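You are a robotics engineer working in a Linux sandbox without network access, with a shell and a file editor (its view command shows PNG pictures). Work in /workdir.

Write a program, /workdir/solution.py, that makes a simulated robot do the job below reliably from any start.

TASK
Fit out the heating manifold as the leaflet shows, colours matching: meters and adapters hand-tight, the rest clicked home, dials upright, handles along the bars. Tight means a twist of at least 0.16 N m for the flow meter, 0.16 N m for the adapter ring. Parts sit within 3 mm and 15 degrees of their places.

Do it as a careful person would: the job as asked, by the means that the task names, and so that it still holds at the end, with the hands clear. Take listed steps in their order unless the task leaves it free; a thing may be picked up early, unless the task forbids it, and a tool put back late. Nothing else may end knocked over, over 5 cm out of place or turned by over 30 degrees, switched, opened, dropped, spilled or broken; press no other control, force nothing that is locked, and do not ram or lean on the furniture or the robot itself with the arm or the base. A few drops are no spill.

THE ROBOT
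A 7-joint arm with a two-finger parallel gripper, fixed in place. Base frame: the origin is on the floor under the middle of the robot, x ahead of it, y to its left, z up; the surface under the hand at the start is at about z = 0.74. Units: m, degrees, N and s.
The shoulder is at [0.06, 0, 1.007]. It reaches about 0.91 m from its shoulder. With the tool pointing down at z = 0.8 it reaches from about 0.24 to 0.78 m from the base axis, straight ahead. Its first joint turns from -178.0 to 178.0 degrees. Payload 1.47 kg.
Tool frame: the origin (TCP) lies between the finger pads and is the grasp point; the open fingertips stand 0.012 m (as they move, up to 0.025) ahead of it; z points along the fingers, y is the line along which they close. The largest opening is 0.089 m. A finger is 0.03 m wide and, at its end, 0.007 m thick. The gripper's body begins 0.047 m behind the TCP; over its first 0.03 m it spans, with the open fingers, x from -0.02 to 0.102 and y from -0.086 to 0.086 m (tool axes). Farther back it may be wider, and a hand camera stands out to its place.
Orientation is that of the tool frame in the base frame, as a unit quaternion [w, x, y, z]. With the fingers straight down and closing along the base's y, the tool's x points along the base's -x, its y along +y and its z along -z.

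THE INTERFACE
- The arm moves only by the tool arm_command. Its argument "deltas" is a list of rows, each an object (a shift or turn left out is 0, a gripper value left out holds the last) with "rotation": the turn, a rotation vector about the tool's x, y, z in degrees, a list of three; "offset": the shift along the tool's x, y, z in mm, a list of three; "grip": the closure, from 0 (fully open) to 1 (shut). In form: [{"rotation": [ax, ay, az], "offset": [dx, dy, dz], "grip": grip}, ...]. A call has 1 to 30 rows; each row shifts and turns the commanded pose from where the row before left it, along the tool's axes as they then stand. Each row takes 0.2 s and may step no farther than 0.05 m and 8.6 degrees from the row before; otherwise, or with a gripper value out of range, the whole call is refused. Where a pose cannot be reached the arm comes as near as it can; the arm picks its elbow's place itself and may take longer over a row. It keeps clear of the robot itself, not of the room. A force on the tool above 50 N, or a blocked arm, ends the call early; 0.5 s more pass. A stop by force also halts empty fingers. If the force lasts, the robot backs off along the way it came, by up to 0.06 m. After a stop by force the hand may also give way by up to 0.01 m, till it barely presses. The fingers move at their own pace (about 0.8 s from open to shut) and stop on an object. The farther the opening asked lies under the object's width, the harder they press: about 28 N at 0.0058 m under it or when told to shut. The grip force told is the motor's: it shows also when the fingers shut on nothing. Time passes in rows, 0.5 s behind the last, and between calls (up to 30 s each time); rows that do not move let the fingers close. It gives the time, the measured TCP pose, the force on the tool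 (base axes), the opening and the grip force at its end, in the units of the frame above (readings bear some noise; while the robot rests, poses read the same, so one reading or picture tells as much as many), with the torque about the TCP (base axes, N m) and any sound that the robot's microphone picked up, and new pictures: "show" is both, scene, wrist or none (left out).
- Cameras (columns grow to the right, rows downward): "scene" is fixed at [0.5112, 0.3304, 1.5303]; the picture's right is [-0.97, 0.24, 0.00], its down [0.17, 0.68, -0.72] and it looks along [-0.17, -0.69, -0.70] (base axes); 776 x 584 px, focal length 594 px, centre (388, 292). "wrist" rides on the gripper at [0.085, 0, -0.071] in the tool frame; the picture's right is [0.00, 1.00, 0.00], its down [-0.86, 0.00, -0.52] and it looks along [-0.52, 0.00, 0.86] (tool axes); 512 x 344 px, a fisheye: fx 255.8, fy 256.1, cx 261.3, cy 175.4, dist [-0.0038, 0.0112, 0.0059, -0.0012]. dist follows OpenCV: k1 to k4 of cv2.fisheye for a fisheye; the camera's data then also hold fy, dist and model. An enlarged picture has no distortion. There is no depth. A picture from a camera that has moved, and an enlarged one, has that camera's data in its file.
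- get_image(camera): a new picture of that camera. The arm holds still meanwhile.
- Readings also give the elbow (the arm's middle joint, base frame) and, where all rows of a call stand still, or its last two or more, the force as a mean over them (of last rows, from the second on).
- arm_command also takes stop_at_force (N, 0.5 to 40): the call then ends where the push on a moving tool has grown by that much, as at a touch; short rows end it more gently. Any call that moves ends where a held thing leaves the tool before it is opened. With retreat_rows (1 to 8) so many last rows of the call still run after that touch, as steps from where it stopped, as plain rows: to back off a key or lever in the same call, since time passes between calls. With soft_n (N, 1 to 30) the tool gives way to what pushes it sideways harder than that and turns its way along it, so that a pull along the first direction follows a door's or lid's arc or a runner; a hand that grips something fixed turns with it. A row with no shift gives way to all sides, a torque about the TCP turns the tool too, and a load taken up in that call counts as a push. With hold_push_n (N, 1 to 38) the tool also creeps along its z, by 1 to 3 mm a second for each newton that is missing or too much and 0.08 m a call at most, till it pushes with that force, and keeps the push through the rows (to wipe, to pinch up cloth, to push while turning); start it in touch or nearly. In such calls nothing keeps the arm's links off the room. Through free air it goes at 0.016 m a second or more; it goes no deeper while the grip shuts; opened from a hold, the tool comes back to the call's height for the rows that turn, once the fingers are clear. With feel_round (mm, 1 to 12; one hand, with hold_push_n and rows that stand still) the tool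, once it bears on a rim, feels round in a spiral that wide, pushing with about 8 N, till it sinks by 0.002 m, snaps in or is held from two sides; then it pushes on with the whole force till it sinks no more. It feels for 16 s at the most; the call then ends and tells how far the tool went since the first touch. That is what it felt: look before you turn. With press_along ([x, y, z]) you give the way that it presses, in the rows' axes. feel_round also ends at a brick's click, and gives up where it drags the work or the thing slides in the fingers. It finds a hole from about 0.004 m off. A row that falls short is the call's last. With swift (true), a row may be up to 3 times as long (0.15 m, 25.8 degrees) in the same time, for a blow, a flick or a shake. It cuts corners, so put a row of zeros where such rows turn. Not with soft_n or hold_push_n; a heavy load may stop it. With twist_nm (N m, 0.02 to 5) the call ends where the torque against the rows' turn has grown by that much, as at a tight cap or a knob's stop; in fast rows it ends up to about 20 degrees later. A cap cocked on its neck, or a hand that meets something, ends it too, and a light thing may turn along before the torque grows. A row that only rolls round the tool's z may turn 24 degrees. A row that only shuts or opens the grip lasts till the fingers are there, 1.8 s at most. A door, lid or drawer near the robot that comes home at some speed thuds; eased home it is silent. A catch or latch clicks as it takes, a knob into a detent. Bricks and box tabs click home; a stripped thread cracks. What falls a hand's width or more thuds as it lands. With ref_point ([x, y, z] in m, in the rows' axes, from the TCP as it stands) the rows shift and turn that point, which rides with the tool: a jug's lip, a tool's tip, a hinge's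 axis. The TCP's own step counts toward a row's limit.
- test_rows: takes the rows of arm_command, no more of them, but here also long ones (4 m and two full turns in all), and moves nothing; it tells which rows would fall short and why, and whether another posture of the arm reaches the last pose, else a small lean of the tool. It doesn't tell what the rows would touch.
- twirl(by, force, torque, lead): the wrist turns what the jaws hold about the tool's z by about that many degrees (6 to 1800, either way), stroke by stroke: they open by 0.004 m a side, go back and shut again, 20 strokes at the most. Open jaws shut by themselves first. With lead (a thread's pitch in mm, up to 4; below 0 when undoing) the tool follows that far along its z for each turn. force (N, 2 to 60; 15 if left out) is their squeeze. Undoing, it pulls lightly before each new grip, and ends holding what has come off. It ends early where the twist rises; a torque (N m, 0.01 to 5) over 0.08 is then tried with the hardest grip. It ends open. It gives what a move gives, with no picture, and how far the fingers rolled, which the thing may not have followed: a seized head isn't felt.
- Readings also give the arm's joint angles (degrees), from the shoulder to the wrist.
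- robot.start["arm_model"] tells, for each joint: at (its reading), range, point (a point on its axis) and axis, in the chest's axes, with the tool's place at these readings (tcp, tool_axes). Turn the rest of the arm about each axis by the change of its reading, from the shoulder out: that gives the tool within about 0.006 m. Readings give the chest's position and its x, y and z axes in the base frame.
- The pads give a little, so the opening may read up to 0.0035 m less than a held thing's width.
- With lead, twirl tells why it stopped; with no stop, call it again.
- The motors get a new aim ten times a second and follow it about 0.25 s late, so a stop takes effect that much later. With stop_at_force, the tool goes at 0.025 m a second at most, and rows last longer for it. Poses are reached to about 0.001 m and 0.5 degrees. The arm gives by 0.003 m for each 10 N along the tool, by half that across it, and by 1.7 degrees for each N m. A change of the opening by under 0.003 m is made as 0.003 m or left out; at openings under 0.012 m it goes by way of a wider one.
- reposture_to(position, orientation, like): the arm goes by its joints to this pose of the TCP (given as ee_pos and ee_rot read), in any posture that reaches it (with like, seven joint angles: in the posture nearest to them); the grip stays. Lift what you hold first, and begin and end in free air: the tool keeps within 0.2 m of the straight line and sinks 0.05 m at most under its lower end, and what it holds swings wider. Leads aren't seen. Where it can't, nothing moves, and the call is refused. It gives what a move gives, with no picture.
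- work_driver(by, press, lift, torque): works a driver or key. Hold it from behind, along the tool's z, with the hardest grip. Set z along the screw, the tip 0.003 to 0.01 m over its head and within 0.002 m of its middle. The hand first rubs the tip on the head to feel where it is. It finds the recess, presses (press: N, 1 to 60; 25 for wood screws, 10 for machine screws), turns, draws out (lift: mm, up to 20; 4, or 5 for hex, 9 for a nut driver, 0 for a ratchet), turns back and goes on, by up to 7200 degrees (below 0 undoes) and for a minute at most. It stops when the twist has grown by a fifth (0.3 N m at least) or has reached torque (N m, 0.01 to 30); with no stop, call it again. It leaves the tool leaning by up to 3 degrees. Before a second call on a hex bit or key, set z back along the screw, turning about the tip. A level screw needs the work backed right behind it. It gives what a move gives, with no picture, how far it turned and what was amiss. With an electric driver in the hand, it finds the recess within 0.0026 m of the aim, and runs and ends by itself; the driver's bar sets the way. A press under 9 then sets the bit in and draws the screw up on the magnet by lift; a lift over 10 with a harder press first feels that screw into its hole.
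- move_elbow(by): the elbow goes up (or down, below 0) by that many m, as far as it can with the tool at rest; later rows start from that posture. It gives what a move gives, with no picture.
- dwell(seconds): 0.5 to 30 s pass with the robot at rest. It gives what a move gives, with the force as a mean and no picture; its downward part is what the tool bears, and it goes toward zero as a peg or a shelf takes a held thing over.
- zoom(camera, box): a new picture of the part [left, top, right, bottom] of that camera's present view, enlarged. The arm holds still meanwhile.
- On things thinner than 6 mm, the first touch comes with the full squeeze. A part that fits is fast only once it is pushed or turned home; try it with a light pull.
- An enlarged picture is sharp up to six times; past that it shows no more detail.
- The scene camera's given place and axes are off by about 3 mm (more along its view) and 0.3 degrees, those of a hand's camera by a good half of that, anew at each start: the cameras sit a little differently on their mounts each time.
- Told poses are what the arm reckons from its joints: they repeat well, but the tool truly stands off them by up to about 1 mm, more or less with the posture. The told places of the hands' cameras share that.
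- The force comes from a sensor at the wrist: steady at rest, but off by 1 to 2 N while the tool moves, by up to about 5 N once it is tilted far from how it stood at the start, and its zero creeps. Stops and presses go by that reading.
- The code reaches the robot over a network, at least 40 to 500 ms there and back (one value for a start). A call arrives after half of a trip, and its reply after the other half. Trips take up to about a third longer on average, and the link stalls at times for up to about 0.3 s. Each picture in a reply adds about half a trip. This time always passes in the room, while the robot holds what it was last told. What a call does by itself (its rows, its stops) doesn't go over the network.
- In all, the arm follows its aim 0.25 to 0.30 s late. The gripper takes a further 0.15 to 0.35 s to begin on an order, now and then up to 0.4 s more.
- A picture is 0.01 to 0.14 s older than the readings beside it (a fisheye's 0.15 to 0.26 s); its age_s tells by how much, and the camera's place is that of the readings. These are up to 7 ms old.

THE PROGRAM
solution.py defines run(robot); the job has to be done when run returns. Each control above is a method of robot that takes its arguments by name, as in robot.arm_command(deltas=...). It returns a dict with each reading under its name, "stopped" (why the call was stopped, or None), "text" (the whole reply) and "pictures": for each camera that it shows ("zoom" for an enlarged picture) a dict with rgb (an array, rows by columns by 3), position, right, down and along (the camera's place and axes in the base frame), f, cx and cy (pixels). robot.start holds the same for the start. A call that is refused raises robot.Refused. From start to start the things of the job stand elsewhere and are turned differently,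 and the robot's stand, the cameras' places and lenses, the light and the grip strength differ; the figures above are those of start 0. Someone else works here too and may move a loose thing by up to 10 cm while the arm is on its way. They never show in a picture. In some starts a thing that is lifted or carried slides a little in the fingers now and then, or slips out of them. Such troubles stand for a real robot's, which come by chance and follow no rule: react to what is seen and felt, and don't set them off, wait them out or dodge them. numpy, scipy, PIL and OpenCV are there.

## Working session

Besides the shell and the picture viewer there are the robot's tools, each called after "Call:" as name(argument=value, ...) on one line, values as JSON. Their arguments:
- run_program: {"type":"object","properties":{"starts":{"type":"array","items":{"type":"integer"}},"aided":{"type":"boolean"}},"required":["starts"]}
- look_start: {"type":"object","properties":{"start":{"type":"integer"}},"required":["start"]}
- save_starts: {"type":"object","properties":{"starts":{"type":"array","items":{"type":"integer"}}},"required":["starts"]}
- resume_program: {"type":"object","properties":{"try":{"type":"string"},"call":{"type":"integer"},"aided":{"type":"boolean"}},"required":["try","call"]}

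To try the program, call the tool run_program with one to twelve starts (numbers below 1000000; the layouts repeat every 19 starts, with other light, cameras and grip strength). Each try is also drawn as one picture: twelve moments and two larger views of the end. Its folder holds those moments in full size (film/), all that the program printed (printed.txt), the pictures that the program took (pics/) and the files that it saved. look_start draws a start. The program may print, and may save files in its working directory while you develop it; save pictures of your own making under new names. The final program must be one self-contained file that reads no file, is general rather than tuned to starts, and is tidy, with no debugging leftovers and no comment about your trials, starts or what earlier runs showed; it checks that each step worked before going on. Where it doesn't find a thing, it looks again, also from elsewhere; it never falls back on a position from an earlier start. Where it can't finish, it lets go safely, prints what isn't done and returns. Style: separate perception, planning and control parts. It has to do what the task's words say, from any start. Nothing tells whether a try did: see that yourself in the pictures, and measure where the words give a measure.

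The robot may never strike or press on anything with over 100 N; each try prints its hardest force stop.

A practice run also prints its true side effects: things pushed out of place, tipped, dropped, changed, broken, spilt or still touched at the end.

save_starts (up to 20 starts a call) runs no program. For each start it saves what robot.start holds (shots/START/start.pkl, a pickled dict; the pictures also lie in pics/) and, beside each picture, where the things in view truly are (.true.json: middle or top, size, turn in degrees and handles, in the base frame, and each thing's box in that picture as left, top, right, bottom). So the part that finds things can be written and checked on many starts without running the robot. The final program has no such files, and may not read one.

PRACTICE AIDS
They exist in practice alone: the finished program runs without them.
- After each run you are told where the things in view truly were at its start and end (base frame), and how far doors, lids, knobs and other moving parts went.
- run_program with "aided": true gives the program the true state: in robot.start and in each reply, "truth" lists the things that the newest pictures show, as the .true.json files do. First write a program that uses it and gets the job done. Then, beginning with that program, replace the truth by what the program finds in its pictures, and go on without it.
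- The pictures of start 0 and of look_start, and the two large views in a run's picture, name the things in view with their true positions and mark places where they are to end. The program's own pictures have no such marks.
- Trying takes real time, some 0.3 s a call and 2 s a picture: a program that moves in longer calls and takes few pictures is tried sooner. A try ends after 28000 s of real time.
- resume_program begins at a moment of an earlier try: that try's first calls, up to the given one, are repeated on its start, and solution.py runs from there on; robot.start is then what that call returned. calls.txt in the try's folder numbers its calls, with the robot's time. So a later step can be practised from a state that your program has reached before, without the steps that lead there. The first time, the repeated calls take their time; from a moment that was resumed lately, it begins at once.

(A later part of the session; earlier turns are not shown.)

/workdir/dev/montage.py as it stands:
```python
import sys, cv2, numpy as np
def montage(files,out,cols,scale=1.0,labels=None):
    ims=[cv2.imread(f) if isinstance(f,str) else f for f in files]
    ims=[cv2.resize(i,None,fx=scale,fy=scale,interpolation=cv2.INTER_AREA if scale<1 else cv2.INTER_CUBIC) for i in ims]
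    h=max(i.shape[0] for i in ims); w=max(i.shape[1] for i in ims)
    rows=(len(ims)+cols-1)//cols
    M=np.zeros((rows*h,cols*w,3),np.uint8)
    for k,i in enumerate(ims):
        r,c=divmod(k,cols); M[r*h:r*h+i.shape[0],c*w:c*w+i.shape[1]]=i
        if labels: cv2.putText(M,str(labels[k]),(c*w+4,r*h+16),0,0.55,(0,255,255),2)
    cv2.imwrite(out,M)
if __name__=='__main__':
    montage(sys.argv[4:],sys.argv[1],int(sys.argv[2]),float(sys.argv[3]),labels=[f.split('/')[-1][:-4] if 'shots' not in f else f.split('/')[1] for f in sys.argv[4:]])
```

```bash
cd /workdir && sed -n 1,300p src/c_perception.py
```

```text
# =============================================================================
# Perception
# =============================================================================

class View:
    """A picture, the camera that took it, and what is known to block its sight."""

    def __init__(self, picture, mount=np.eye(4), grey=None, screens=()):
        self.rgb = np.asarray(picture["rgb"], np.float32)
        self.told = np.eye(4)
        axes = np.array([picture["right"], picture["down"], picture["along"]], float).T
        self.told[:3, :3] = Rotation.from_matrix(axes).as_matrix()
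        self.told[:3, 3] = 1000 * np.asarray(picture["position"])
        self.pose = self.told @ mount
        self.focal = np.array([picture["f"], picture.get("fy") or picture["f"]])
        self.centre = np.array([picture["cx"], picture["cy"]]) - 0.5
        self.fisheye = picture.get("dist")
        self.screens = list(screens)
        self.known_slopes = {}
        self.grey = np.median(self.rgb[::4, ::4].reshape(-1, 3), 0) if grey is None else grey

    @property
    def eye(self):
        return self.pose[:3, 3]

    def bent(self, angle):
        return angle * np.polyval([*self.fisheye[::-1], 1], angle ** 2)

    def pixels(self, local):
        """Where points given in the camera's frame show."""
        if self.fisheye is None:
            return self.centre + self.focal * local[..., :2] / np.maximum(local[..., 2:], 1e-3)
        off = norm(local[..., :2], axis=-1, keepdims=True) + 1e-9
        return self.centre + self.focal * local[..., :2] / off * self.bent(np.arctan2(off, local[..., 2:]))

    def project(self, points):
        return self.pixels(mapped(inv(self.pose), points))

    def on_level(self, pixels, height):
        """The points at that height which the pixels look at."""
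        flat = (pixels - self.centre) / self.focal
        ahead = np.ones_like(flat[..., :1])
        if self.fisheye is not None:
            angles = np.linspace(0, 1.5, 200)
            angle = np.interp(norm(flat, axis=-1, keepdims=True), self.bent(angles), angles)
            flat, ahead = unit(flat) * np.sin(angle), np.cos(angle)
        rays = np.concatenate([flat, ahead], -1) @ self.pose[:3, :3].T
        return self.eye + rays * (height - self.eye[2]) / np.minimum(rays[..., 2:], -0.02)

    def contains(self, pixels, margin=2):
        return ((pixels > margin) & (pixels < np.array(self.rgb.shape[1::-1]) - 1 - margin)).all(-1)

    @staticmethod
    def sample(image, pixels):
        """Interpolates an image at a two-dimensional array of pixels."""
        return cv2.remap(image, pixels.astype(np.float32), None, cv2.INTER_LINEAR, borderValue=0)

    @cached_property
    def balanced(self):
        """The picture with the table's grey at 1."""
        return cv2.GaussianBlur((self.rgb + 2) / (self.grey + 2).astype(np.float32), (0, 0), 0.6)

    def shows(self, points):
        """Whether each point lies in the picture with nothing known in front of it."""
        shown = self.contains(self.project(points), 4)
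        for screen in self.screens:
            shown &= ~screen.hides(points, self.eye)
        return shown

    def slopes(self, scale):
        """The products xx, xy and yy of the picture's slopes per mm, for things of `scale` pixels a mm."""
        scale = 1.25 ** np.round(np.log(scale) / np.log(1.25))
        if scale not in self.known_slopes:
            smooth = cv2.GaussianBlur(self.balanced, (0, 0), 0.25 * scale)
            y, x = (slope * scale / (smooth.mean(2, keepdims=True) + 0.4) for slope in np.gradient(smooth, axis=(0, 1)))
            products = np.stack([(x * x).sum(2), (x * y).sum(2), (y * y).sum(2)], -1).astype(np.float32)
            self.known_slopes[scale] = cv2.GaussianBlur(products, (0, 0), 0.4 * scale)
        return self.known_slopes[scale]

    @cached_property
    def hsv(self):
        return cv2.split(cv2.cvtColor(self.balanced, cv2.COLOR_RGB2HSV))

    def tint(self, middle, width, least):
        """How well each pixel lies in a range of hues with at least that saturation, from 0 to 1."""
        hue, saturation, value = self.hsv
        return ramp(np.abs(wrap(hue - middle)), width + 5, width) * ramp(saturation, least - 0.1, least + 0.1) * ramp(value, 0.1, 0.2)

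    @cached_property
    def colours(self):
        """For each of COLOURS, how much each pixel looks like it, from 0 to 1."""
        (_, saturation, value), tint = self.hsv, self.tint
        pixel = (self.eye[2] - TABLE) / self.focal[0]
        small = cv2.resize(np.clip(100 * value, 60, 135).astype(np.uint8), None, fx=pixel / 5, fy=pixel / 5, interpolation=cv2.INTER_AREA)
        ground = cv2.resize(cv2.medianBlur(small, 21), value.shape[::-1]).astype(np.float32) / 100
        plain = ramp(saturation, 0.35, 0.22)
        ridge = value / cv2.GaussianBlur(value, (0, 0), 2.5 / pixel)
        return np.stack([tint(0, 10, 0.42), tint(25, 7, 0.55), tint(45, 8, 0.48), tint(135, 28, 0.24),
                         tint(220, 15, 0.42), tint(270, 20, 0.28), plain * ramp(value / ground, 1.0, 1.2),
                         ramp(saturation, 0.5, 0.35) * ramp(value / ground, 0.85, 0.65), plain * ramp(ridge, 0.95, 1.15)]).astype(np.float32)


def telling(colours, upward):
    """How much a surface's colour tells: white that faces sideways looks as grey as the table."""
    return np.where(colours == COLOURS.index("white"), ramp(upward, 0.05, 0.45), 1)


def colour_match(view, evidence, shape, poses, most=400):
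    """For each pose, the seen area (mm2) of the shape that the evidence speaks for less that
    which it speaks against, and the whole area that faces the camera."""
    points, normals, areas, colours = (column[:most] for column in shape.skin)
    areas = areas * max(1, len(shape.skin[0]) / most)
    local = inv(view.pose) @ poses
    seen = mapped(local, points)
    facing = areas * np.maximum(0, -(normals @ local[:, :3, :3].swapaxes(1, 2) * unit(seen)).sum(-1))
    facing *= telling(colours, poses[:, 2, :3] @ normals.T)
    pixels = view.pixels(seen)
    votes = np.zeros(facing.shape)
    for colour in np.unique(colours):
        votes[:, colours == colour] = view.sample(evidence[colour], pixels[:, colours == colour])
    return (votes * facing).sum(1), facing.sum(1)


def climb(score, pose, pivot, strides, rounds=4):
    """Moves a pose uphill on `score` in ever smaller strides."""
    strides = np.array(strides, float)
    moves = grid(*[(0, -1, 1) if stride else (0,) for stride in strides])
    place = np.zeros(6)
    for _ in range(rounds):
        for _ in range(8):
            best = np.argmax(score(nudged(pose, place + moves * strides, pivot)))
            place += moves[best] * strides
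            if best == 0:
                break
        strides /= 2
    return nudged(pose, place, pivot)


def nearest_edges(view, pixels, normals, gate):
    """For each pixel, the way along its normal to a strong, near edge, and that edge's strength."""
    steps = np.arange(-2 * gate - 1.5, 2 * gate + 1.6, 0.5)
    profile = view.sample(view.balanced, pixels[:, None] + steps[:, None] * normals[:, None])
    level = (profile[:, 2:] + profile[:, :-2]).mean(-1) / 2 + 0.4
    slope = norm(profile[:, 2:] - profile[:, :-2], axis=-1) / level
    before, here, after = slope[:, :-2], slope[:, 1:-1], slope[:, 2:]
    places = steps[2:-2] + 0.25 * (before - after) / np.minimum(before - 2 * here + after, -1e-6)
    peaks = np.where((here >= before) & (here > after), here, 0)
    best = (np.sqrt(peaks) * np.exp(-0.5 * (steps[2:-2] / gate) ** 2)).argmax(1)[:, None]
    return np.take_along_axis(places, best, 1)[:, 0], np.take_along_axis(peaks, best, 1)[:, 0]


def fit_edges(views, shape, relative, spread, gates=(1.2, 0.8, 0.6, 0.4, 0.4), start=None):
    """Finds the unknowns for which the shape's edges lie on those in the views.

    relative(unknowns, view) is the shape's pose in that camera's frame, and `spread` says how far
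    from zero each unknown is expected. Returns them and the share of the edges that were found.
    """
    spread = np.maximum(np.asarray(spread, float), 1e-4)
    unknowns = np.zeros(len(spread)) if start is None else np.array(start, float)
    found = 0.0
    for gate in gates:
        rows, misses, weights = [], [], []
        for view in views:
            local = relative(unknowns, view)
            points, directions = shape.edges(inv(local)[:3, 3])
            shown = view.shows(mapped(view.pose @ local, points))
            points, directions = points[shown], directions[shown]
            if len(points) < 10:
                continue
            pixels = view.pixels(mapped(local, points))
            normals = unit(view.pixels(mapped(local, points + 0.05 * directions)) - pixels)[:, ::-1] * [1, -1]
            scale = view.focal[0] / np.median(norm(mapped(local, points), axis=1))
            miss, strength = nearest_edges(view, pixels, normals, max(1.0, gate * scale))
            slopes = [((view.pixels(mapped(relative(unknowns + 0.01 * axis, view), points)) - pixels) * normals).sum(1) / 0.01
                      for axis in np.eye(len(spread))]
            noise = max(0.5, 0.15 * scale)
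            rows.append(np.array(slopes).T / noise)
            misses.append(miss / noise)
            weights.append(ramp(strength, 0.02, 0.12))
        if not rows:
            break
        rows, misses, weights = np.concatenate(rows), np.concatenate(misses), np.concatenate(weights)
        step = np.zeros(len(spread))
        for _ in range(4):
            trust = 0.1 * weights / (1 + ((misses - rows @ step) * 0.4 / gate) ** 2)
            step = np.linalg.solve(rows.T * trust @ rows + np.diag(spread ** -2), rows.T * trust @ misses - unknowns / spread ** 2)
        unknowns += step
        found = np.mean((weights > 0.2) & (np.abs(misses - rows @ step) < 2))
    return unknowns, found


def spot_manifold(view):
    """The manifold's rough pose from any view of the bench, and how well it fits, up to about 1."""
    cell = 4.0
    xs, ys = np.arange(-300, 1100, cell), np.arange(-1000, 1000, cell)

    def plan_view(image, height):
        return view.sample(image, view.project(grid(xs, ys, [TABLE + height])).reshape(len(xs), len(ys), 2))

    def stencil(inside, outside):
        return (inside / inside.sum() - outside / outside.sum()).astype(np.float32)

    hue, saturation, _ = view.hsv
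    wood = plan_view((ramp(saturation, 0.1, 0.35) * (np.abs(hue - 38) < 18)).astype(np.float32), 12)
    brass = (ramp(saturation, 0.55, 0.68) * (np.abs(hue - 43) < 14)).astype(np.float32)
    bosses = [(plan_view(brass, BAR_TOP[FLOW] + 8), PORTS + (VENT_PORT,), FLOW),
              (plan_view(brass, BAR_TOP[RETURN] + 9), PORTS, RETURN)]
    span = np.arange(-64, 65) * cell
    best = (-1.0, None)
    for heading in range(0, 360, 3):
        x, y, _ = mapped(turn(z=-heading), grid(span, span, [0])).T.reshape(3, len(span), len(span))
        off = np.maximum(np.abs(x + 17) - 183, np.abs(y) - 83)
        score = cv2.filter2D(wood, -1, stencil(off < 0, (off > 5) & (off < 30)), borderType=cv2.BORDER_CONSTANT)
        for image, places, bar in bosses:
            off = np.min([np.hypot(x - place, y - bar) for place in places], 0)
            score += 0.4 * cv2.filter2D(image, -1, stencil(off < 12, (off > 18) & (off < 28)), borderType=cv2.BORDER_CONSTANT)
        i, j = np.unravel_index(score.argmax(), score.shape)
        if score[i, j] > best[0]:
            best = (score[i, j], shift(xs[i], ys[j], TABLE) @ turn(z=heading))
    return best[1], best[0]


def calibrate(views, rough):
    """Fits the manifold's pose and the hand camera's true seat on its mount to close views.

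    Returns both and the share of the manifold's edges that were found."""
    spread = np.array([20, 20, 0.6, 0, 0, 5, 4, 4, 5, 0.25, 0.25, 0.25]) + 1e-4

    def relative(unknowns, view):
        return inv(view.told @ motion(unknowns[6:])) @ rough @ motion(unknowns[:6])

    bosses = np.array([lathe.origin + lathe.corners[:, 1].max() * UP for lathe in MANIFOLD.lathes])
    sightings = []
    for view in views:
        hue, saturation, _ = view.hsv
        evidence = {COLOURS.index("brass"): 2 * (ramp(saturation, 0.4, 0.6) * ramp(np.abs(hue - 46), 12, 7)).astype(np.float32) - 1}

        def score(poses):
            return colour_match(view, evidence, MANIFOLD, poses, 900)[0]

        tries = rough @ motion(grid(np.arange(-18, 19, 3), np.arange(-18, 19, 3), [-5, 5], [0], [0], [-2, 0, 2]))
        seen = tries[score(tries).argmax()]
        seen = climb(score, seen, seen, [2, 2, 4, 0, 0, 1], 3)
        pixels = view.project(mapped(seen, bosses))
        sightings.append((view, pixels, view.contains(pixels)))

    def misses(unknowns):
        return np.concatenate([(view.pixels(mapped(relative(unknowns, view), bosses)) - pixels)[shown].ravel()
                               for view, pixels, shown in sightings] + [unknowns / spread])

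    start = least_squares(misses, np.zeros(12), x_scale=spread, loss="soft_l1").x
    unknowns, found = fit_edges(views, MANIFOLD, relative, spread, (1.0, 0.8, 0.6, 0.5, 0.4, 0.4), start)
    return rough @ motion(unknowns[:6]), motion(unknowns[6:]), found


def find_leaflet(view, manifold):
    """The leaflet's pose, found by the brown plan of the manifold on it, or None."""
    hue, saturation, _ = view.hsv
    brown = (ramp(saturation, 0.2, 0.4) * ramp(np.abs(hue - 37), 16, 10)).astype(np.float32)
    points = PLAN_PANEL.pose[:3, 3] + grid(np.arange(-94, 95, 6), np.arange(-42, 43, 4), [0])
    off = PLAN_PANEL.distance(points)
    weights = (off < 0.5) / (off < 0.5).sum() - (off > 0.5) / (off > 0.5).sum()
    lean = turn(x=LEAFLET_LEAN)

    def score(stands):
        return view.sample(brown, view.project(mapped(stands @ lean, points))) @ weights

    stands = manifold @ motion(grid(np.arange(-150, 151, 15), np.arange(150, 351, 10), [0], [0], [0], np.arange(-24, 25, 8)))
    stand = stands[score(stands).argmax()]
    stand = climb(score, stand, stand @ shift(x=100), [6, 6, 0, 0, 0, 3])
    if score(stand[None])[0] < 0.3:
        return None
    steps, _ = fit_edges([view], Shape([], [SHEET, PLAN_PANEL]), lambda steps, view: inv(view.pose) @ stand @ motion(steps) @ lean,
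                         [10, 10, 0, 0, 0, 3], (6, 4, 3, 2, 2))
    return stand @ motion(steps) @ lean


def read_actuator_order(view, leaflet):
    """The actuators' colours on the leaflet's plan, from the valve end on, or None."""
    ring = mapped(turn(z=np.arange(0, 360, 15)), [6.0, 0, 0])
    pixels = view.project(mapped(leaflet, np.array([ring + [x, y, 0] for x, y in PLAN_VALVES])))
    shares = {colour: view.sample(view.colours[COLOURS.index(colour)], pixels).mean(1) for colour in ACTUATORS}
    order = max(itertools.permutations(ACTUATORS), key=lambda order: sum(shares[c][i] for i, c in enumerate(order)))
    return order if sum(shares[colour][i] > 0.4 for i, colour in enumerate(order)) >= 2 else None


def edge_match(view, shape, poses):
    """For poses near the first, how well the shape's edges fall on edges of the same direction."""
    points, directions = shape.edges(mapped(inv(poses[0]), view.eye))
    shown = np.flatnonzero(view.shows(mapped(poses[0], points)))
    shown = shown[::len(shown) // 150 + 1]
    if len(shown) < 10:
        return np.zeros(len(poses))
    points, directions = points[shown], directions[shown]
    x, y = unit(view.project(mapped(poses[0], points + 0.05 * directions)) - view.project(mapped(poses[0], points))).T
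    scale = view.focal[0] / norm(poses[0, :3, 3] - view.eye)
    xx, xy, yy = np.moveaxis(view.sample(view.slopes(scale), view.project(mapped(poses, points))), -1, 0)
    strength = np.sqrt(np.maximum((xx - yy) * (y * y - x * x) - 4 * xy * x * y, 0))
    return (strength / (strength + 0.15)).mean(1)
```

```bash
cd /workdir && sed -n 301,560p src/c_perception.py; cat dev/rl.py
```

```text
def refined(view, part, pivot, spread, gates=(1.0, 0.6, 0.4, 0.4)):
    """The part moved, in the frame `pivot`, so that its edges fit the view."""
    back = inv(view.pose)
    steps, found = fit_edges([view], part.kind.shape, lambda steps, _: back @ nudged(part.pose, steps, pivot), spread, gates)
    return Part(part.kind, nudged(part.pose, steps, pivot), found)


def with_dial_read(view, part):
    """The part; a thermometer turned so that the coloured field of its dial lies toward its -y."""
    if part.kind not in THERMOMETERS.values():
        return part
    angles = np.arange(0, 360, 4)
    spokes = mapped(part.pose @ turn(z=angles), grid([0], -np.arange(6, 12.1, 1), [part.kind.height]))
    share = view.sample(view.colours[COLOURS.index(part.kind.colour)], view.project(spokes)).mean(1)
    pull = np.maximum(share - share.max() / 4, 0) @ np.exp(1j * np.radians(angles))
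    return Part(part.kind, part.pose @ turn(z=np.angle(pull, deg=True)), part.match)


def find_in_hand(view, part, pinch):
    """The held part, and whether it has slid or swung about the line between the pads (`pinch`)."""
    def best_of(steps, spread):
        poses = nudged(part.pose, steps[np.argsort(norm(steps, axis=1))], pinch)
        area, whole = colour_match(view, view.colours, part.kind.shape, poses)
        pose = poses[np.argmax(edge_match(view, part.kind.shape, poses) + 0.3 * area / whole)]
        return refined(view, Part(part.kind, pose), pinch, spread, (0.7, 0.5, 0.4, 0.4))

    steady = best_of(grid(np.arange(-4, 4.1, 0.5), [0], [0], [0], [0], [0]), [1, 0.3, 0.2, 0.15, 0.2, 0.5])
    slid = best_of(grid(np.arange(-9, 9.1, 1.5), [0], np.arange(-12, 18.1, 1.5), [0], np.arange(-39, 40, 3), [0]), [1.5, 0.3, 1.5, 0.3, 3, 0.5])
    change = steps_of(inv(pinch) @ slid.pose @ inv(steady.pose) @ pinch)
    if slid.match > steady.match + 0.1 and (norm(change[:3]) > 2 or abs(change[4]) > 3):
        return slid, True
    return steady, False


def find_seated(view, part):
    """The part where it stands on its seat's axis, at or above the given pose."""
    poses = part.pose @ shift(z=np.arange(0, 16, 0.5))
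    return refined(view, Part(part.kind, poses[edge_match(view, part.kind.shape, poses).argmax()]), part.pose, [0.3, 0.3, 2, 1.5, 1.5, 2])


def refit_manifold(view, manifold):
    """The manifold's pose as the arm reckons it in its present posture."""
    back = inv(view.pose)
    steps, found = fit_edges([view], MANIFOLD, lambda steps, _: back @ manifold @ motion(steps), [0.8, 0.8, 0.2, 0, 0, 0], (0.8, 0.6, 0.4, 0.4))
    return manifold @ motion(steps) if found > 0.5 else manifold


class PartFinder:
    """Finds loose parts in one view by matching their models to its colours and edges."""
    CELL = 4.0

    def __init__(self, view, manifold):
        self.view = view
        self.woodwork = [block.at(manifold) for block in WOODWORK]
        height, width = view.rgb.shape[:2]
        coarse = grid(np.arange(1.5, height, 4), np.arange(1.5, width, 4))[:, ::-1]
        ground = view.on_level(coarse, TABLE + 8)

        def mask(covered):
            covered = cv2.dilate(covered.reshape(-1, (width + 2) // 4).astype(np.uint8), np.ones((2, 2), np.uint8))
            return 1 - cv2.resize(covered, (width, height), interpolation=cv2.INTER_NEAREST).astype(np.float32)

        hidden = (BENCH.at(manifold).distance(ground) > 0) | (view.rgb[1::4, 1::4].max(2).ravel()[:len(ground)] < 4)
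        for screen in view.screens:
            hidden |= screen.grown(1.5).hides(ground, view.eye)
        floor = view.on_level(coarse, TABLE + 0.5)
        self.open = mask(hidden)
        bare = mask(np.any([block.hides(floor, view.eye) for block in self.woodwork], 0))
        self.evidence = (2 * view.colours - 1) * self.open
        pale_brass = (2 * view.tint(44, 9, 0.3) - 1) * self.open
        self.evidence[COLOURS.index("brass")] += bare * (pale_brass - self.evidence[COLOURS.index("brass")])
        for colour in ("brass", "orange", "dark"):
            layer = self.evidence[COLOURS.index(colour)]
            layer *= np.where(layer > 0, 0.3 + 0.7 * bare, 1)

    def score(self, kind, poses, most=400):
        return colour_match(self.view, self.evidence, kind.shape, poses, most)[0]

    def judge(self, part):
        """The area (mm2) that speaks for the part, the area of it that shows, and that area's share of the whole."""
        points, normals, areas, colours = part.kind.shape.skin
        eye = mapped(inv(part.pose), self.view.eye)
        areas = areas * np.maximum(0, (normals * unit(eye - points)).sum(1)) * ~part.kind.shape.hides(points, eye)
        areas *= telling(colours, normals @ part.pose[2, :3])
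        pixels = self.view.project(mapped(part.pose, points))[None]
        votes = np.choose(colours, [self.view.sample(layer, pixels)[0] for layer in self.evidence])
        shown = areas @ self.view.sample(self.open, pixels)[0]
        return areas @ votes, max(shown, 1), shown / areas.sum()

    def seeds(self, kind):
        """Places on the table round which the kind's colour shows."""
        scale = self.view.focal[0] / (self.view.eye[2] - TABLE) / 4
        evidence = cv2.resize(np.maximum(self.evidence[COLOURS.index(kind.colour)], 0), None, fx=0.25, fy=0.25, interpolation=cv2.INTER_AREA)
        blur, least = (14, 0.01) if kind in THERMOMETERS.values() else (9, 0.08)
        marked = cv2.GaussianBlur(evidence, (0, 0), blur * scale) > least
        pixels = np.argwhere(marked.repeat(2, 0).repeat(2, 1))[:, ::-1] * 2.0
        places = self.view.on_level(pixels, TABLE + kind.anchor)[:, :2]
        return np.unique(np.round(places / self.CELL), axis=0) * self.CELL

    def ground(self, points, inset):
        """The height of the table, or of the woodwork less a border, under each point."""
        heights = np.full(points.shape[:-1], TABLE)
        for block in self.woodwork:
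            heights[block.distance(points * [1, 1, 0] + block.pose[2, 3] * UP) < -inset] = block.top
        return heights

    def sunken(self, part, inset):
        points = mapped(part.pose, part.kind.outline)
        return (self.ground(points, inset) - points[:, 2]).max() > 1.5

    def settled(self, part):
        """The part as it comes to rest where it lies, wholly or partly, on the woodwork."""
        leans = np.zeros(1) if abs(part.pose[2, 2]) > 0.97 else np.arange(-24, 25, 1.0)
        centre = moved_to(part.pivot(), mapped(part.pose, UP * part.kind.anchor))
        poses = nudged(part.pose, np.outer(leans, np.eye(6)[4]), centre)
        points = mapped(poses, part.kind.outline)
        rises = (self.ground(points, 1) - points[..., 2]).max(1)
        return Part(part.kind, shift(z=rises.min()) @ poses[rises.argmin()])

    def fitted(self, part):
        """The part slid and turned on the table to where it fits best."""
        turns = 8.0 if part.kind.shape.blocks or abs(part.pose[2, 2]) < 0.97 else 0.0
        pose = climb(lambda poses: self.score(part.kind, poses), part.pose, part.pivot(), [2, 2, 0, 0, 0, turns], 3)
        return Part(part.kind, pose)

    def sharpened(self, part):
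        """The part slid and turned to where its edges fit as well."""
        def score(poses):
            area, whole = colour_match(self.view, self.evidence, part.kind.shape, poses)
            return edge_match(self.view, part.kind.shape, poses) + 0.5 * area / whole

        turns = np.arange(-12, 13, 3) if part.kind.shape.blocks or abs(part.pose[2, 2]) < 0.97 else [0]
        steps = np.concatenate([np.zeros((1, 6)), grid(np.arange(-3, 4), np.arange(-3, 4), [0], [0], [0], turns)])
        poses = nudged(part.pose, steps, part.pivot())
        return refined(self.view, Part(part.kind, poses[score(poses).argmax()]), part.pivot(), [1, 1, 0, 0, 0, 3], (0.8, 0.6, 0.5))

    def guesses(self, kind):
        """Parts of this kind that might lie in the view, each with the odds of its way of resting."""
        places = self.seeds(kind)
        for lean in kind.rests if len(places) else ():
            headings = np.arange(0, 360, 18) if 0 < lean < 180 or kind.shape.blocks else np.zeros(1)
            poses = shift(places[:, 0], places[:, 1], TABLE)[:, None] @ turn(z=headings) @ kind.resting(lean)
            scores = np.concatenate([self.score(kind, some.reshape(-1, 4, 4), 2600 // (len(headings) + 2))
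                                     for some in np.array_split(poses, len(poses) // 100 + 1)]).reshape(poses.shape[:2])
            for _ in range(12):
                place, heading = np.unravel_index(scores.argmax(), scores.shape)
                if scores[place, heading] < 30:
                    break
                scores[np.ix_(norm(places - places[place], axis=1) < 24, np.abs(wrap(headings - headings[heading])) < 100)] = 0
                yield self.fitted(Part(kind, poses[place, heading])), 1.0 if lean in kind.rests[:2 if kind.lies else 1] else 0.8

    def parts(self, expected=()):
        """The parts that explain the most of the view without lying in each other, and the shares of them that show."""
        known = [(Part(part.kind, part.pose), 1.0) for part in expected if self.view.contains(self.view.project(part.middle))]
        guesses = []
        for part, odds in itertools.chain(known, *(self.guesses(kind) for kind in KINDS)):
            area, shown, share = self.judge(part)
            if share < 0.3 or area < 0.2 * shown:
                continue
            flat = self.sharpened(part)
            ways = [] if self.sunken(flat, 4) else [(flat, odds)]
            if self.sunken(flat, 1.5):
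                ways.append((self.sharpened(self.settled(self.fitted(self.settled(part)))), 0.9 * odds))
            for part, odds in ways:
                area, shown, share = self.judge(part)
                part.match = odds * np.sqrt(max(area, 0) / shown * edge_match(self.view, part.kind.shape, part.pose[None])[0])
                guesses.append((area * part.match ** 2, part, share))
        found = []
        for _, part, share in sorted(guesses, key=lambda guess: -guess[0]):
            if part.match > 0.28 and not any(overlap(part, other) for other, _ in found):
                found.append((with_dial_read(self.view, part), share))
        return found


def overlap(one, other):
    """Whether two parts would have to lie in each other."""
    if norm(one.middle - other.middle) > 70:
        return False
    points = mapped(one.pose, np.concatenate([block.grown(-3).surface(5) for block in one.kind.hull if block.half.min() > 4]))
    return min(block.distance(points).min() for block in other.obstacles()) < -2


class Bench:
    """All that is known of the workplace."""

    def __init__(self):
        self.manifold = self.measured = self.leaflet = None
        self.loose, self.seats = [], []

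    def place_manifold(self, pose):
        self.manifold = self.measured = pose
        self.leaflet = pose @ shift(y=200) @ turn(x=LEAFLET_LEAN)

    @property
    def fitted(self):
        return [Part(seat.kind, seat.pose(self.manifold)) for seat in self.seats if seat.done]

    def seat_for(self, kind):
        """The next seat to be filled with such a part."""
        return min((seat for seat in self.seats if seat.kind is kind), key=lambda seat: seat.done)

    def pipework(self):
        return [block.at(self.manifold) for block in PIPEWORK]

    def screens(self):
        """What hides things from a camera, loose parts aside."""
        fitted = [block.at(part.pose) for part in self.fitted for block in part.kind.hull]
        return self.pipework() + fitted + [SHEET.at(self.leaflet).grown(6)]

    def fixtures(self):
        """Blocks that hold all but the parts."""
        stand, rise, run = self.leaflet @ turn(x=-LEAFLET_LEAN), np.sin(np.radians(LEAFLET_LEAN)), np.cos(np.radians(LEAFLET_LEAN))
        leaflet = [Block.spanning((-215, 215), (up * run - 3, 200), (0, (up + 8) * rise + 2)).at(stand) for up in range(0, 303, 8)]
        return self.pipework() + [block.at(self.manifold) for block in WOODWORK + [BACK_OF_BENCH]] + leaflet

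    def of_kind(self, kind):
        return [part for part in self.loose if part.kind is kind]

    def unfitted(self, kind):
        return kind.count - sum(seat.done for seat in self.seats if seat.kind is kind)

    def missing(self, kind):
        """How many such parts are neither fitted nor surely known on the bench."""
        return self.unfitted(kind) - sum(part.match > 0.36 for part in self.of_kind(kind))

    def forget(self, part):
        self.loose = [other for other in self.loose if other is not part]

    def take_in(self, view):
        """Brings the list of loose parts up to date with a view, and returns those plainly seen in it."""
        finder = PartFinder(view, self.manifold)
        found = finder.parts(self.loose)
        plain = [part for part, share in found if share > 0.6]

        def gone(part):
            if any(overlap(part, new) and share > (0.6 if new.match > part.match or new.kind is part.kind else 0.9) for new, share in found):
                return True
            area, shown, share = finder.judge(part)
            hidden = any(block.hides(part.middle, view.eye) for other in plain for block in other.obstacles())
            return share > 0.6 and area < 0.1 * shown and not hidden

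        kept = [part for part in self.loose if not gone(part)]
        plain = [part for part in plain if not any(overlap(part, other) for other in kept)]
        for part in kept:
            part.age += 1
        self.loose = []
        for kind in KINDS:
            count = self.unfitted(kind)
            rivals = sorted((part for part in plain + kept if part.kind is kind), key=lambda part: 0.04 * min(part.age, 2) - part.match)
            self.loose += rivals[:count] + [part for part in rivals[count:] if part.match > 0.4 and part.age < 8]
        return [part for part in plain if part in self.loose]


"""run loader"""
import sys,pickle,glob,json,os; sys.path.insert(0,'/workdir/dev')
from sol import *
from montage import montage
np.set_printoptions(precision=1,suppress=True,linewidth=200)
def load(f):
    p=json.load(open(f[:-4]+'.json')); p['rgb']=cv2.imread(f)[:,:,::-1]; return p
def rpose(r):
    p=shift(*1000*np.array(r['ee_pos'])); p[:3,:3]=Rotation.from_quat(np.roll(r['ee_rot'],-1)).as_matrix(); return p
class Run:
    def __init__(s,name):
        s.dir=sorted(glob.glob('/workdir/runs/'+name+'*'))[0]; s.L=pickle.load(open(s.dir+'/log.pkl','rb')); s.calls=s.L['calls']
        s.M,s.mount,s.grey=s.L['manifold'],s.L['mount'],s.L['grey']
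        files=[f for f in sorted(glob.glob(s.dir+'/pics/*.png'),key=lambda f:int(os.path.basename(f).split('_')[0])) if not os.path.basename(f).startswith('000')]
        nums=[i for i,(n,kw,r) in enumerate(s.calls,1) if isinstance(r,dict) and r.get('pictures')]
        s.files=dict(zip(nums,files))
    def reply(s,k): return s.calls[k-1][2]
    def state(s,k):
        while not(isinstance(s.reply(k),dict) and 'width' in s.reply(k)): k-=1
        return s.reply(k)
    def tool(s,k): return rpose(s.state(k))
    def view(s,k,screens=()):
        hand=[b.at(s.tool(k)) for b in finger_blocks(s.state(k)['width']*1000)+HAND_BODY[:1]]
        return View(load(s.files[k]),s.mount,s.grey,hand+list(screens))
    def truth(s,k,name=None):
        return [t for t in s.reply(k).get('truth',[]) if name is None or t['name'].replace(' valve','')==name]
    def local(s,p): return mapped(inv(s.M),p)
def draw(v,parts,z=1,colour=(0,255,0),r=0):
    im=cv2.resize(np.ascontiguousarray(v.rgb[:,:,::-1]).astype(np.uint8),None,fx=z,fy=z,interpolation=cv2.INTER_CUBIC)
    for p in parts:
        pts,_=p.kind.shape.edges(mapped(inv(p.pose),v.eye)); pts=mapped(p.pose,pts); pts=pts[v.shows(pts)]
        for u in (v.project(pts)+.5)*z-.5: cv2.circle(im,tuple(np.round(u).astype(int).tolist()),r,colour,-1)
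    return im
def crop(v,im,z,at,mm,out=380):
    h=int(mm/2*z*v.focal[0]/norm(v.eye-at)); u=(v.project(at)*z).astype(int); im=cv2.copyMakeBorder(im,h,h,h,h,0)
    u=np.clip(u,0,np.array(im.shape[1::-1])-2*h)
    return cv2.resize(im[u[1]:u[1]+2*h,u[0]:u[0]+2*h],(out,out),interpolation=cv2.INTER_AREA)
KIND={k.name:k for k in KINDS}
```

Call:
run_program(starts=[2,3,4,6,8,9], aided=true)

```text
start 2: the program ran to its end; ended at 1911 s after 959 calls; force stops 0; side effects: none; picture: runs/017_start2/film.png
truly, at the start (base frame, m): flow meter middle [0.492, -0.197, 0.752], turned -159.0 degrees; locking collar middle [0.684, -0.264, 0.748], turned 126.0 degrees; adapter ring middle [0.759, -0.083, 0.749], turned -166.0 degrees; green actuator middle [0.576, 0.427, 0.765], turned -95.0 degrees; flow meter middle [0.387, -0.275, 0.752], turned 28.0 degrees; locking collar middle [0.771, -0.149, 0.748], turned 155.0 degrees; adapter ring middle [0.772, -0.248, 0.749], turned 177.0 degrees; orange actuator middle [0.38, 0.197, 0.765], turned -139.0 degrees; flow meter middle [0.592, -0.162, 0.752], turned -127.0 degrees; locking collar middle [0.407, -0.08, 0.748], turned -13.0 degrees; adapter ring middle [0.535, -0.403, 0.749], turned -46.0 degrees; purple actuator middle [0.564, 0.318, 0.765], turned 117.0 degrees; air vent middle [0.713, -0.001, 0.756], turned 37.0 degrees; red thermometer middle [0.444, 0.055, 0.756], turned 78.0 degrees; red valve handle middle [0.731, 0.15, 0.749], turned 69.0 degrees; blue thermometer middle [0.496, 0.321, 0.756], turned 69.0 degrees
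truly, at the end (base frame, m): flow meter middle [0.638, 0.02, 0.858], turned 167.0 degrees; adapter ring middle [0.548, 0.082, 0.802], turned -39.0 degrees; green actuator middle [0.548, 0.082, 0.827], turned -165.0 degrees; locking collar middle [0.638, 0.082, 0.844], turned -142.0 degrees; orange actuator middle [0.548, 0.02, 0.827], turned -136.0 degrees; flow meter middle [0.638, 0.082, 0.858], turned 154.0 degrees; locking collar middle [0.638, 0.02, 0.844], turned -37.0 degrees; purple actuator middle [0.548, -0.042, 0.827], turned 72.0 degrees; air vent middle [0.491, -0.309, 0.756], turned 60.0 degrees; red thermometer middle [0.638, 0.132, 0.842], turned -83.0 degrees; red valve handle middle [0.638, 0.185, 0.844], turned -90.0 degrees; blue thermometer middle [0.548, 0.132, 0.81], turned -90.0 degrees; blue valve handle middle [0.548, 0.185, 0.812], turned -90.0 degrees; manifold leaflet middle [0.917, -0.006, 0.873], turned -93.0 degrees
done 16/17, setbacks 17, cpu 239 s

start 3: the program ran to its end; ended at 1967 s after 1001 calls; force stops 0; side effects: none; picture: runs/017_start3/film.png
truly, at the start (base frame, m): flow meter middle [0.606, -0.321, 0.752], turned 172.0 degrees; locking collar middle [0.477, -0.16, 0.748], turned 4.0 degrees; adapter ring middle [0.476, -0.075, 0.749], turned 15.0 degrees; green actuator middle [0.583, 0.35, 0.765], turned -45.0 degrees; flow meter middle [0.532, 0.073, 0.752], turned -175.0 degrees; locking collar middle [0.776, -0.121, 0.748], turned 121.0 degrees; adapter ring middle [0.713, -0.289, 0.749], turned 133.0 degrees; orange actuator middle [0.41, 0.25, 0.765], turned -43.0 degrees; flow meter middle [0.784, -0.329, 0.752], turned -94.0 degrees; locking collar middle [0.752, -0.046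, 0.748], turned -163.0 degrees; adapter ring middle [0.67, -0.418, 0.749], turned -151.0 degrees; purple actuator middle [0.784, 0.322, 0.765], turned 100.0 degrees; air vent middle [0.408, -0.163, 0.756], turned 15.0 degrees; red thermometer middle [0.741, 0.238, 0.756], turned -4.0 degrees; red valve handle middle [0.434, 0.46, 0.749], turned 124.0 degrees; blue thermometer middle [0.742, 0.445, 0.756], turned -152.0 degrees
truly, at the end (base frame, m): flow meter middle [0.688, 0.02, 0.858], turned 133.0 degrees; green actuator middle [0.598, 0.082, 0.827], turned -70.0 degrees; flow meter middle [0.688, 0.082, 0.858], turned -71.0 degrees; locking collar middle [0.688, 0.02, 0.844], turned 147.0 degrees; orange actuator middle [0.598, 0.02, 0.827], turned -58.0 degrees; locking collar middle [0.688, 0.082, 0.844], turned -116.0 degrees; purple actuator middle [0.598, -0.042, 0.827], turned -25.0 degrees; red thermometer middle [0.688, 0.132, 0.842], turned -90.0 degrees; red valve handle middle [0.688, 0.185, 0.844], turned -90.0 degrees; blue thermometer middle [0.598, 0.132, 0.81], turned -90.0 degrees; blue valve handle middle [0.598, 0.185, 0.812], turned -90.0 degrees; manifold leaflet middle [0.95, 0.101, 0.873], turned -90.0 degrees
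done 17/17, setbacks 4, cpu 227 s

start 4: the program ran to its end; ended at 1917 s after 975 calls; force stops 0; side effects: none; picture: runs/017_start4/film.png
truly, at the start (base frame, m): flow meter middle [0.702, -0.479, 0.752], turned 30.0 degrees; locking collar middle [0.468, -0.203, 0.748], turned -95.0 degrees; adapter ring middle [0.658, -0.39, 0.749], turned 82.0 degrees; green actuator middle [0.62, 0.309, 0.765], turned 140.0 degrees; flow meter middle [0.764, -0.273, 0.752], turned 98.0 degrees; locking collar middle [0.696, -0.152, 0.748], turned -102.0 degrees; adapter ring middle [0.42, -0.436, 0.749], turned -154.0 degrees; orange actuator middle [0.352, 0.154, 0.765], turned 119.0 degrees; flow meter middle [0.756, -0.013, 0.752], turned -51.0 degrees; locking collar middle [0.756, -0.103, 0.748], turned 118.0 degrees; adapter ring middle [0.536, -0.433, 0.749], turned 153.0 degrees; purple actuator middle [0.805, 0.229, 0.765], turned 133.0 degrees; air vent middle [0.569, -0.341, 0.756], turned 109.0 degrees; red thermometer middle [0.682, -0.078, 0.756], turned -49.0 degrees; red valve handle middle [0.708, 0.096, 0.749], turned -150.0 degrees; blue thermometer middle [0.664, 0.389, 0.756], turned 118.0 degrees
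truly, at the end (base frame, m): flow meter middle [0.638, -0.092, 0.858], turned 63.0 degrees; locking collar middle [0.638, -0.092, 0.844], turned -57.0 degrees; adapter ring middle [0.548, 0.032, 0.802], turned -166.0 degrees; green actuator middle [0.548, 0.032, 0.827], turned 89.0 degrees; flow meter middle [0.638, -0.03, 0.858], turned 70.0 degrees; locking collar middle [0.638, -0.03, 0.844], turned -95.0 degrees; adapter ring middle [0.548, -0.092, 0.802], turned -120.0 degrees; orange actuator middle [0.548, -0.03, 0.827], turned 99.0 degrees; flow meter middle [0.638, 0.032, 0.858], turned 168.0 degrees; locking collar middle [0.638, 0.032, 0.844], turned 88.0 degrees; adapter ring middle [0.548, -0.03, 0.802], turned 14.0 degrees; purple actuator middle [0.548, -0.092, 0.827], turned 178.0 degrees; air vent middle [0.638, -0.154, 0.854], turned 13.0 degrees; red thermometer middle [0.638, 0.082, 0.842], turned -90.0 degrees; red valve handle middle [0.638, 0.135, 0.844], turned -90.0 degrees; blue thermometer middle [0.548, 0.082, 0.81], turned -89.0 degrees
done 17/17, setbacks 3, cpu 188 s

start 6: the program ran to its end; ended at 1685 s after 826 calls; force stops 0; side effects: none; picture: runs/017_start6/film.png
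truly, at the start (base frame, m): flow meter middle [0.467, -0.028, 0.752], turned -86.0 degrees; locking collar middle [0.464, -0.223, 0.748], turned -127.0 degrees; adapter ring middle [0.483, -0.449, 0.749], turned -128.0 degrees; green actuator middle [0.735, 0.002, 0.765], turned -143.0 degrees; flow meter middle [0.614, -0.434, 0.752], turned -115.0 degrees; locking collar middle [0.637, -0.505, 0.748], turned 10.0 degrees; adapter ring middle [0.519, -0.547, 0.749], turned 165.0 degrees; orange actuator middle [0.486, 0.202, 0.765], turned -39.0 degrees; flow meter middle [0.744, -0.505, 0.752], turned 120.0 degrees; locking collar middle [0.714, -0.197, 0.748], turned 103.0 degrees; adapter ring middle [0.814, -0.434, 0.749], turned 39.0 degrees; purple actuator middle [0.651, 0.249, 0.765], turned 152.0 degrees; air vent middle [0.375, -0.304, 0.756], turned -172.0 degrees; red thermometer middle [0.444, -0.101, 0.756], turned -89.0 degrees; red valve handle middle [0.58, 0.289, 0.749], turned 175.0 degrees; blue thermometer middle [0.453, 0.088, 0.756], turned -78.0 degrees
truly, at the end (base frame, m): flow meter middle [0.638, -0.068, 0.858], turned -37.0 degrees; locking collar middle [0.638, -0.13, 0.844], turned -93.0 degrees; adapter ring middle [0.548, -0.068, 0.802], turned -32.0 degrees; green actuator middle [0.548, -0.068, 0.827], turned -153.0 degrees; flow meter middle [0.638, -0.13, 0.858], turned 129.0 degrees; orange actuator middle [0.548, -0.13, 0.827], turned -109.0 degrees; locking collar middle [0.638, -0.068, 0.844], turned 81.0 degrees; purple actuator middle [0.548, -0.192, 0.827], turned 127.0 degrees; red thermometer middle [0.638, -0.018, 0.842], turned -92.0 degrees; red valve handle middle [0.638, 0.035, 0.844], turned -90.0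 degrees; blue thermometer middle [0.548, -0.018, 0.81], turned -90.0 degrees; blue valve handle middle [0.548, 0.035, 0.812], turned -90.0 degrees; manifold leaflet middle [0.925, -0.036, 0.873], turned -101.0 degrees
done 17/17, setbacks 0, cpu 148 s

start 8: the program ran to its end; ended at 2078 s after 986 calls; force stops 0; side effects: none; picture: runs/017_start8/film.png
truly, at the start (base frame, m): flow meter middle [0.637, -0.277, 0.752], turned -46.0 degrees; locking collar middle [0.501, -0.326, 0.748], turned 20.0 degrees; adapter ring middle [0.39, -0.004, 0.749], turned -84.0 degrees; green actuator middle [0.448, 0.222, 0.765], turned 47.0 degrees; flow meter middle [0.469, -0.242, 0.752], turned -22.0 degrees; locking collar middle [0.817, -0.339, 0.748], turned -137.0 degrees; adapter ring middle [0.339, -0.265, 0.749], turned -123.0 degrees; orange actuator middle [0.701, 0.443, 0.765], turned 7.0 degrees; flow meter middle [0.742, -0.254, 0.752], turned -54.0 degrees; locking collar middle [0.721, 0.059, 0.748], turned -115.0 degrees; adapter ring middle [0.633, -0.393, 0.749], turned 83.0 degrees; purple actuator middle [0.714, 0.14, 0.765], turned 164.0 degrees; air vent middle [0.698, -0.045, 0.758], turned -14.0 degrees; red thermometer middle [0.434, 0.42, 0.756], turned -36.0 degrees; red valve handle middle [0.537, 0.344, 0.749], turned 79.0 degrees; blue thermometer middle [0.508, 0.569, 0.756], turned 113.0 degrees
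truly, at the end (base frame, m): flow meter middle [0.638, 0.07, 0.858], turned 104.0 degrees; locking collar middle [0.638, 0.07, 0.844], turned 35.0 degrees; adapter ring middle [0.548, 0.132, 0.802], turned 57.0 degrees; green actuator middle [0.548, 0.132, 0.827], turned 42.0 degrees; flow meter middle [0.638, 0.008, 0.858], turned 99.0 degrees; locking collar middle [0.638, 0.008, 0.844], turned -114.0 degrees; adapter ring middle [0.548, 0.07, 0.802], turned -36.0 degrees; orange actuator middle [0.548, 0.07, 0.827], turned -93.0 degrees; flow meter middle [0.638, 0.132, 0.858], turned 98.0 degrees; locking collar middle [0.638, 0.132, 0.844], turned -81.0 degrees; adapter ring middle [0.548, 0.008, 0.802], turned 19.0 degrees; purple actuator middle [0.548, 0.008, 0.827], turned 144.0 degrees; air vent middle [0.638, -0.054, 0.854], turned 150.0 degrees; red thermometer middle [0.638, 0.182, 0.842], turned -90.0 degrees; red valve handle middle [0.638, 0.235, 0.844], turned 90.0 degrees; blue thermometer middle [0.548, 0.182, 0.81], turned -90.0 degrees
done 17/17, setbacks 3, cpu 188 s

start 9: the program ran to its end; ended at 2037 s after 949 calls; force stops 0; side effects: none; picture: runs/017_start9/film.png
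truly, at the start (base frame, m): flow meter middle [0.49, -0.297, 0.752], turned -160.0 degrees; locking collar middle [0.456, 0.059, 0.748], turned 103.0 degrees; adapter ring middle [0.548, -0.426, 0.749], turned -100.0 degrees; green actuator middle [0.477, 0.279, 0.765], turned -5.0 degrees; flow meter middle [0.351, -0.093, 0.752], turned -3.0 degrees; locking collar middle [0.792, -0.042, 0.748], turned -3.0 degrees; adapter ring middle [0.612, -0.36, 0.749], turned 63.0 degrees; orange actuator middle [0.81, 0.327, 0.765], turned -92.0 degrees; flow meter middle [0.581, -0.208, 0.752], turned 13.0 degrees; adapter ring middle [0.746, -0.459, 0.749], turned 168.0 degrees; purple actuator middle [0.531, 0.392, 0.765], turned -89.0 degrees; air vent middle [0.43, -0.113, 0.756], turned 90.0 degrees; red thermometer middle [0.599, 0.453, 0.756], turned -87.0 degrees; red valve handle middle [0.696, 0.137, 0.749], turned 130.0 degrees; blue thermometer middle [0.79, 0.237, 0.756], turned -166.0 degrees; blue valve handle middle [0.737, 0.066, 0.749], turned -22.0 degrees
truly, at the end (base frame, m): locking collar middle [0.638, -0.092, 0.844], turned 113.0 degrees; adapter ring middle [0.548, -0.03, 0.802], turned 120.0 degrees; green actuator middle [0.548, 0.032, 0.827], turned -30.0 degrees; flow meter middle [0.638, -0.03, 0.858], turned 93.0 degrees; locking collar middle [0.638, -0.03, 0.844], turned 3.0 degrees; adapter ring middle [0.548, 0.032, 0.802], turned 168.0 degrees; orange actuator middle [0.548, -0.03, 0.827], turned -128.0 degrees; flow meter middle [0.638, 0.032, 0.858], turned -12.0 degrees; locking collar middle [0.638, 0.032, 0.844], turned -166.0 degrees; adapter ring middle [0.548, -0.092, 0.802], turned 180.0 degrees; purple actuator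 middle [0.548, -0.092, 0.827], turned -124.0 degrees; air vent middle [0.638, -0.154, 0.854], turned 49.0 degrees; red thermometer middle [0.638, 0.082, 0.842], turned -90.0 degrees; red valve handle middle [0.638, 0.135, 0.844], turned -90.0 degrees; blue thermometer middle [0.548, 0.082, 0.81], turned -91.0 degrees; blue valve handle middle [0.548, 0.135, 0.812], turned -90.0 degrees
done 17/17, setbacks 4, cpu 184 s
```

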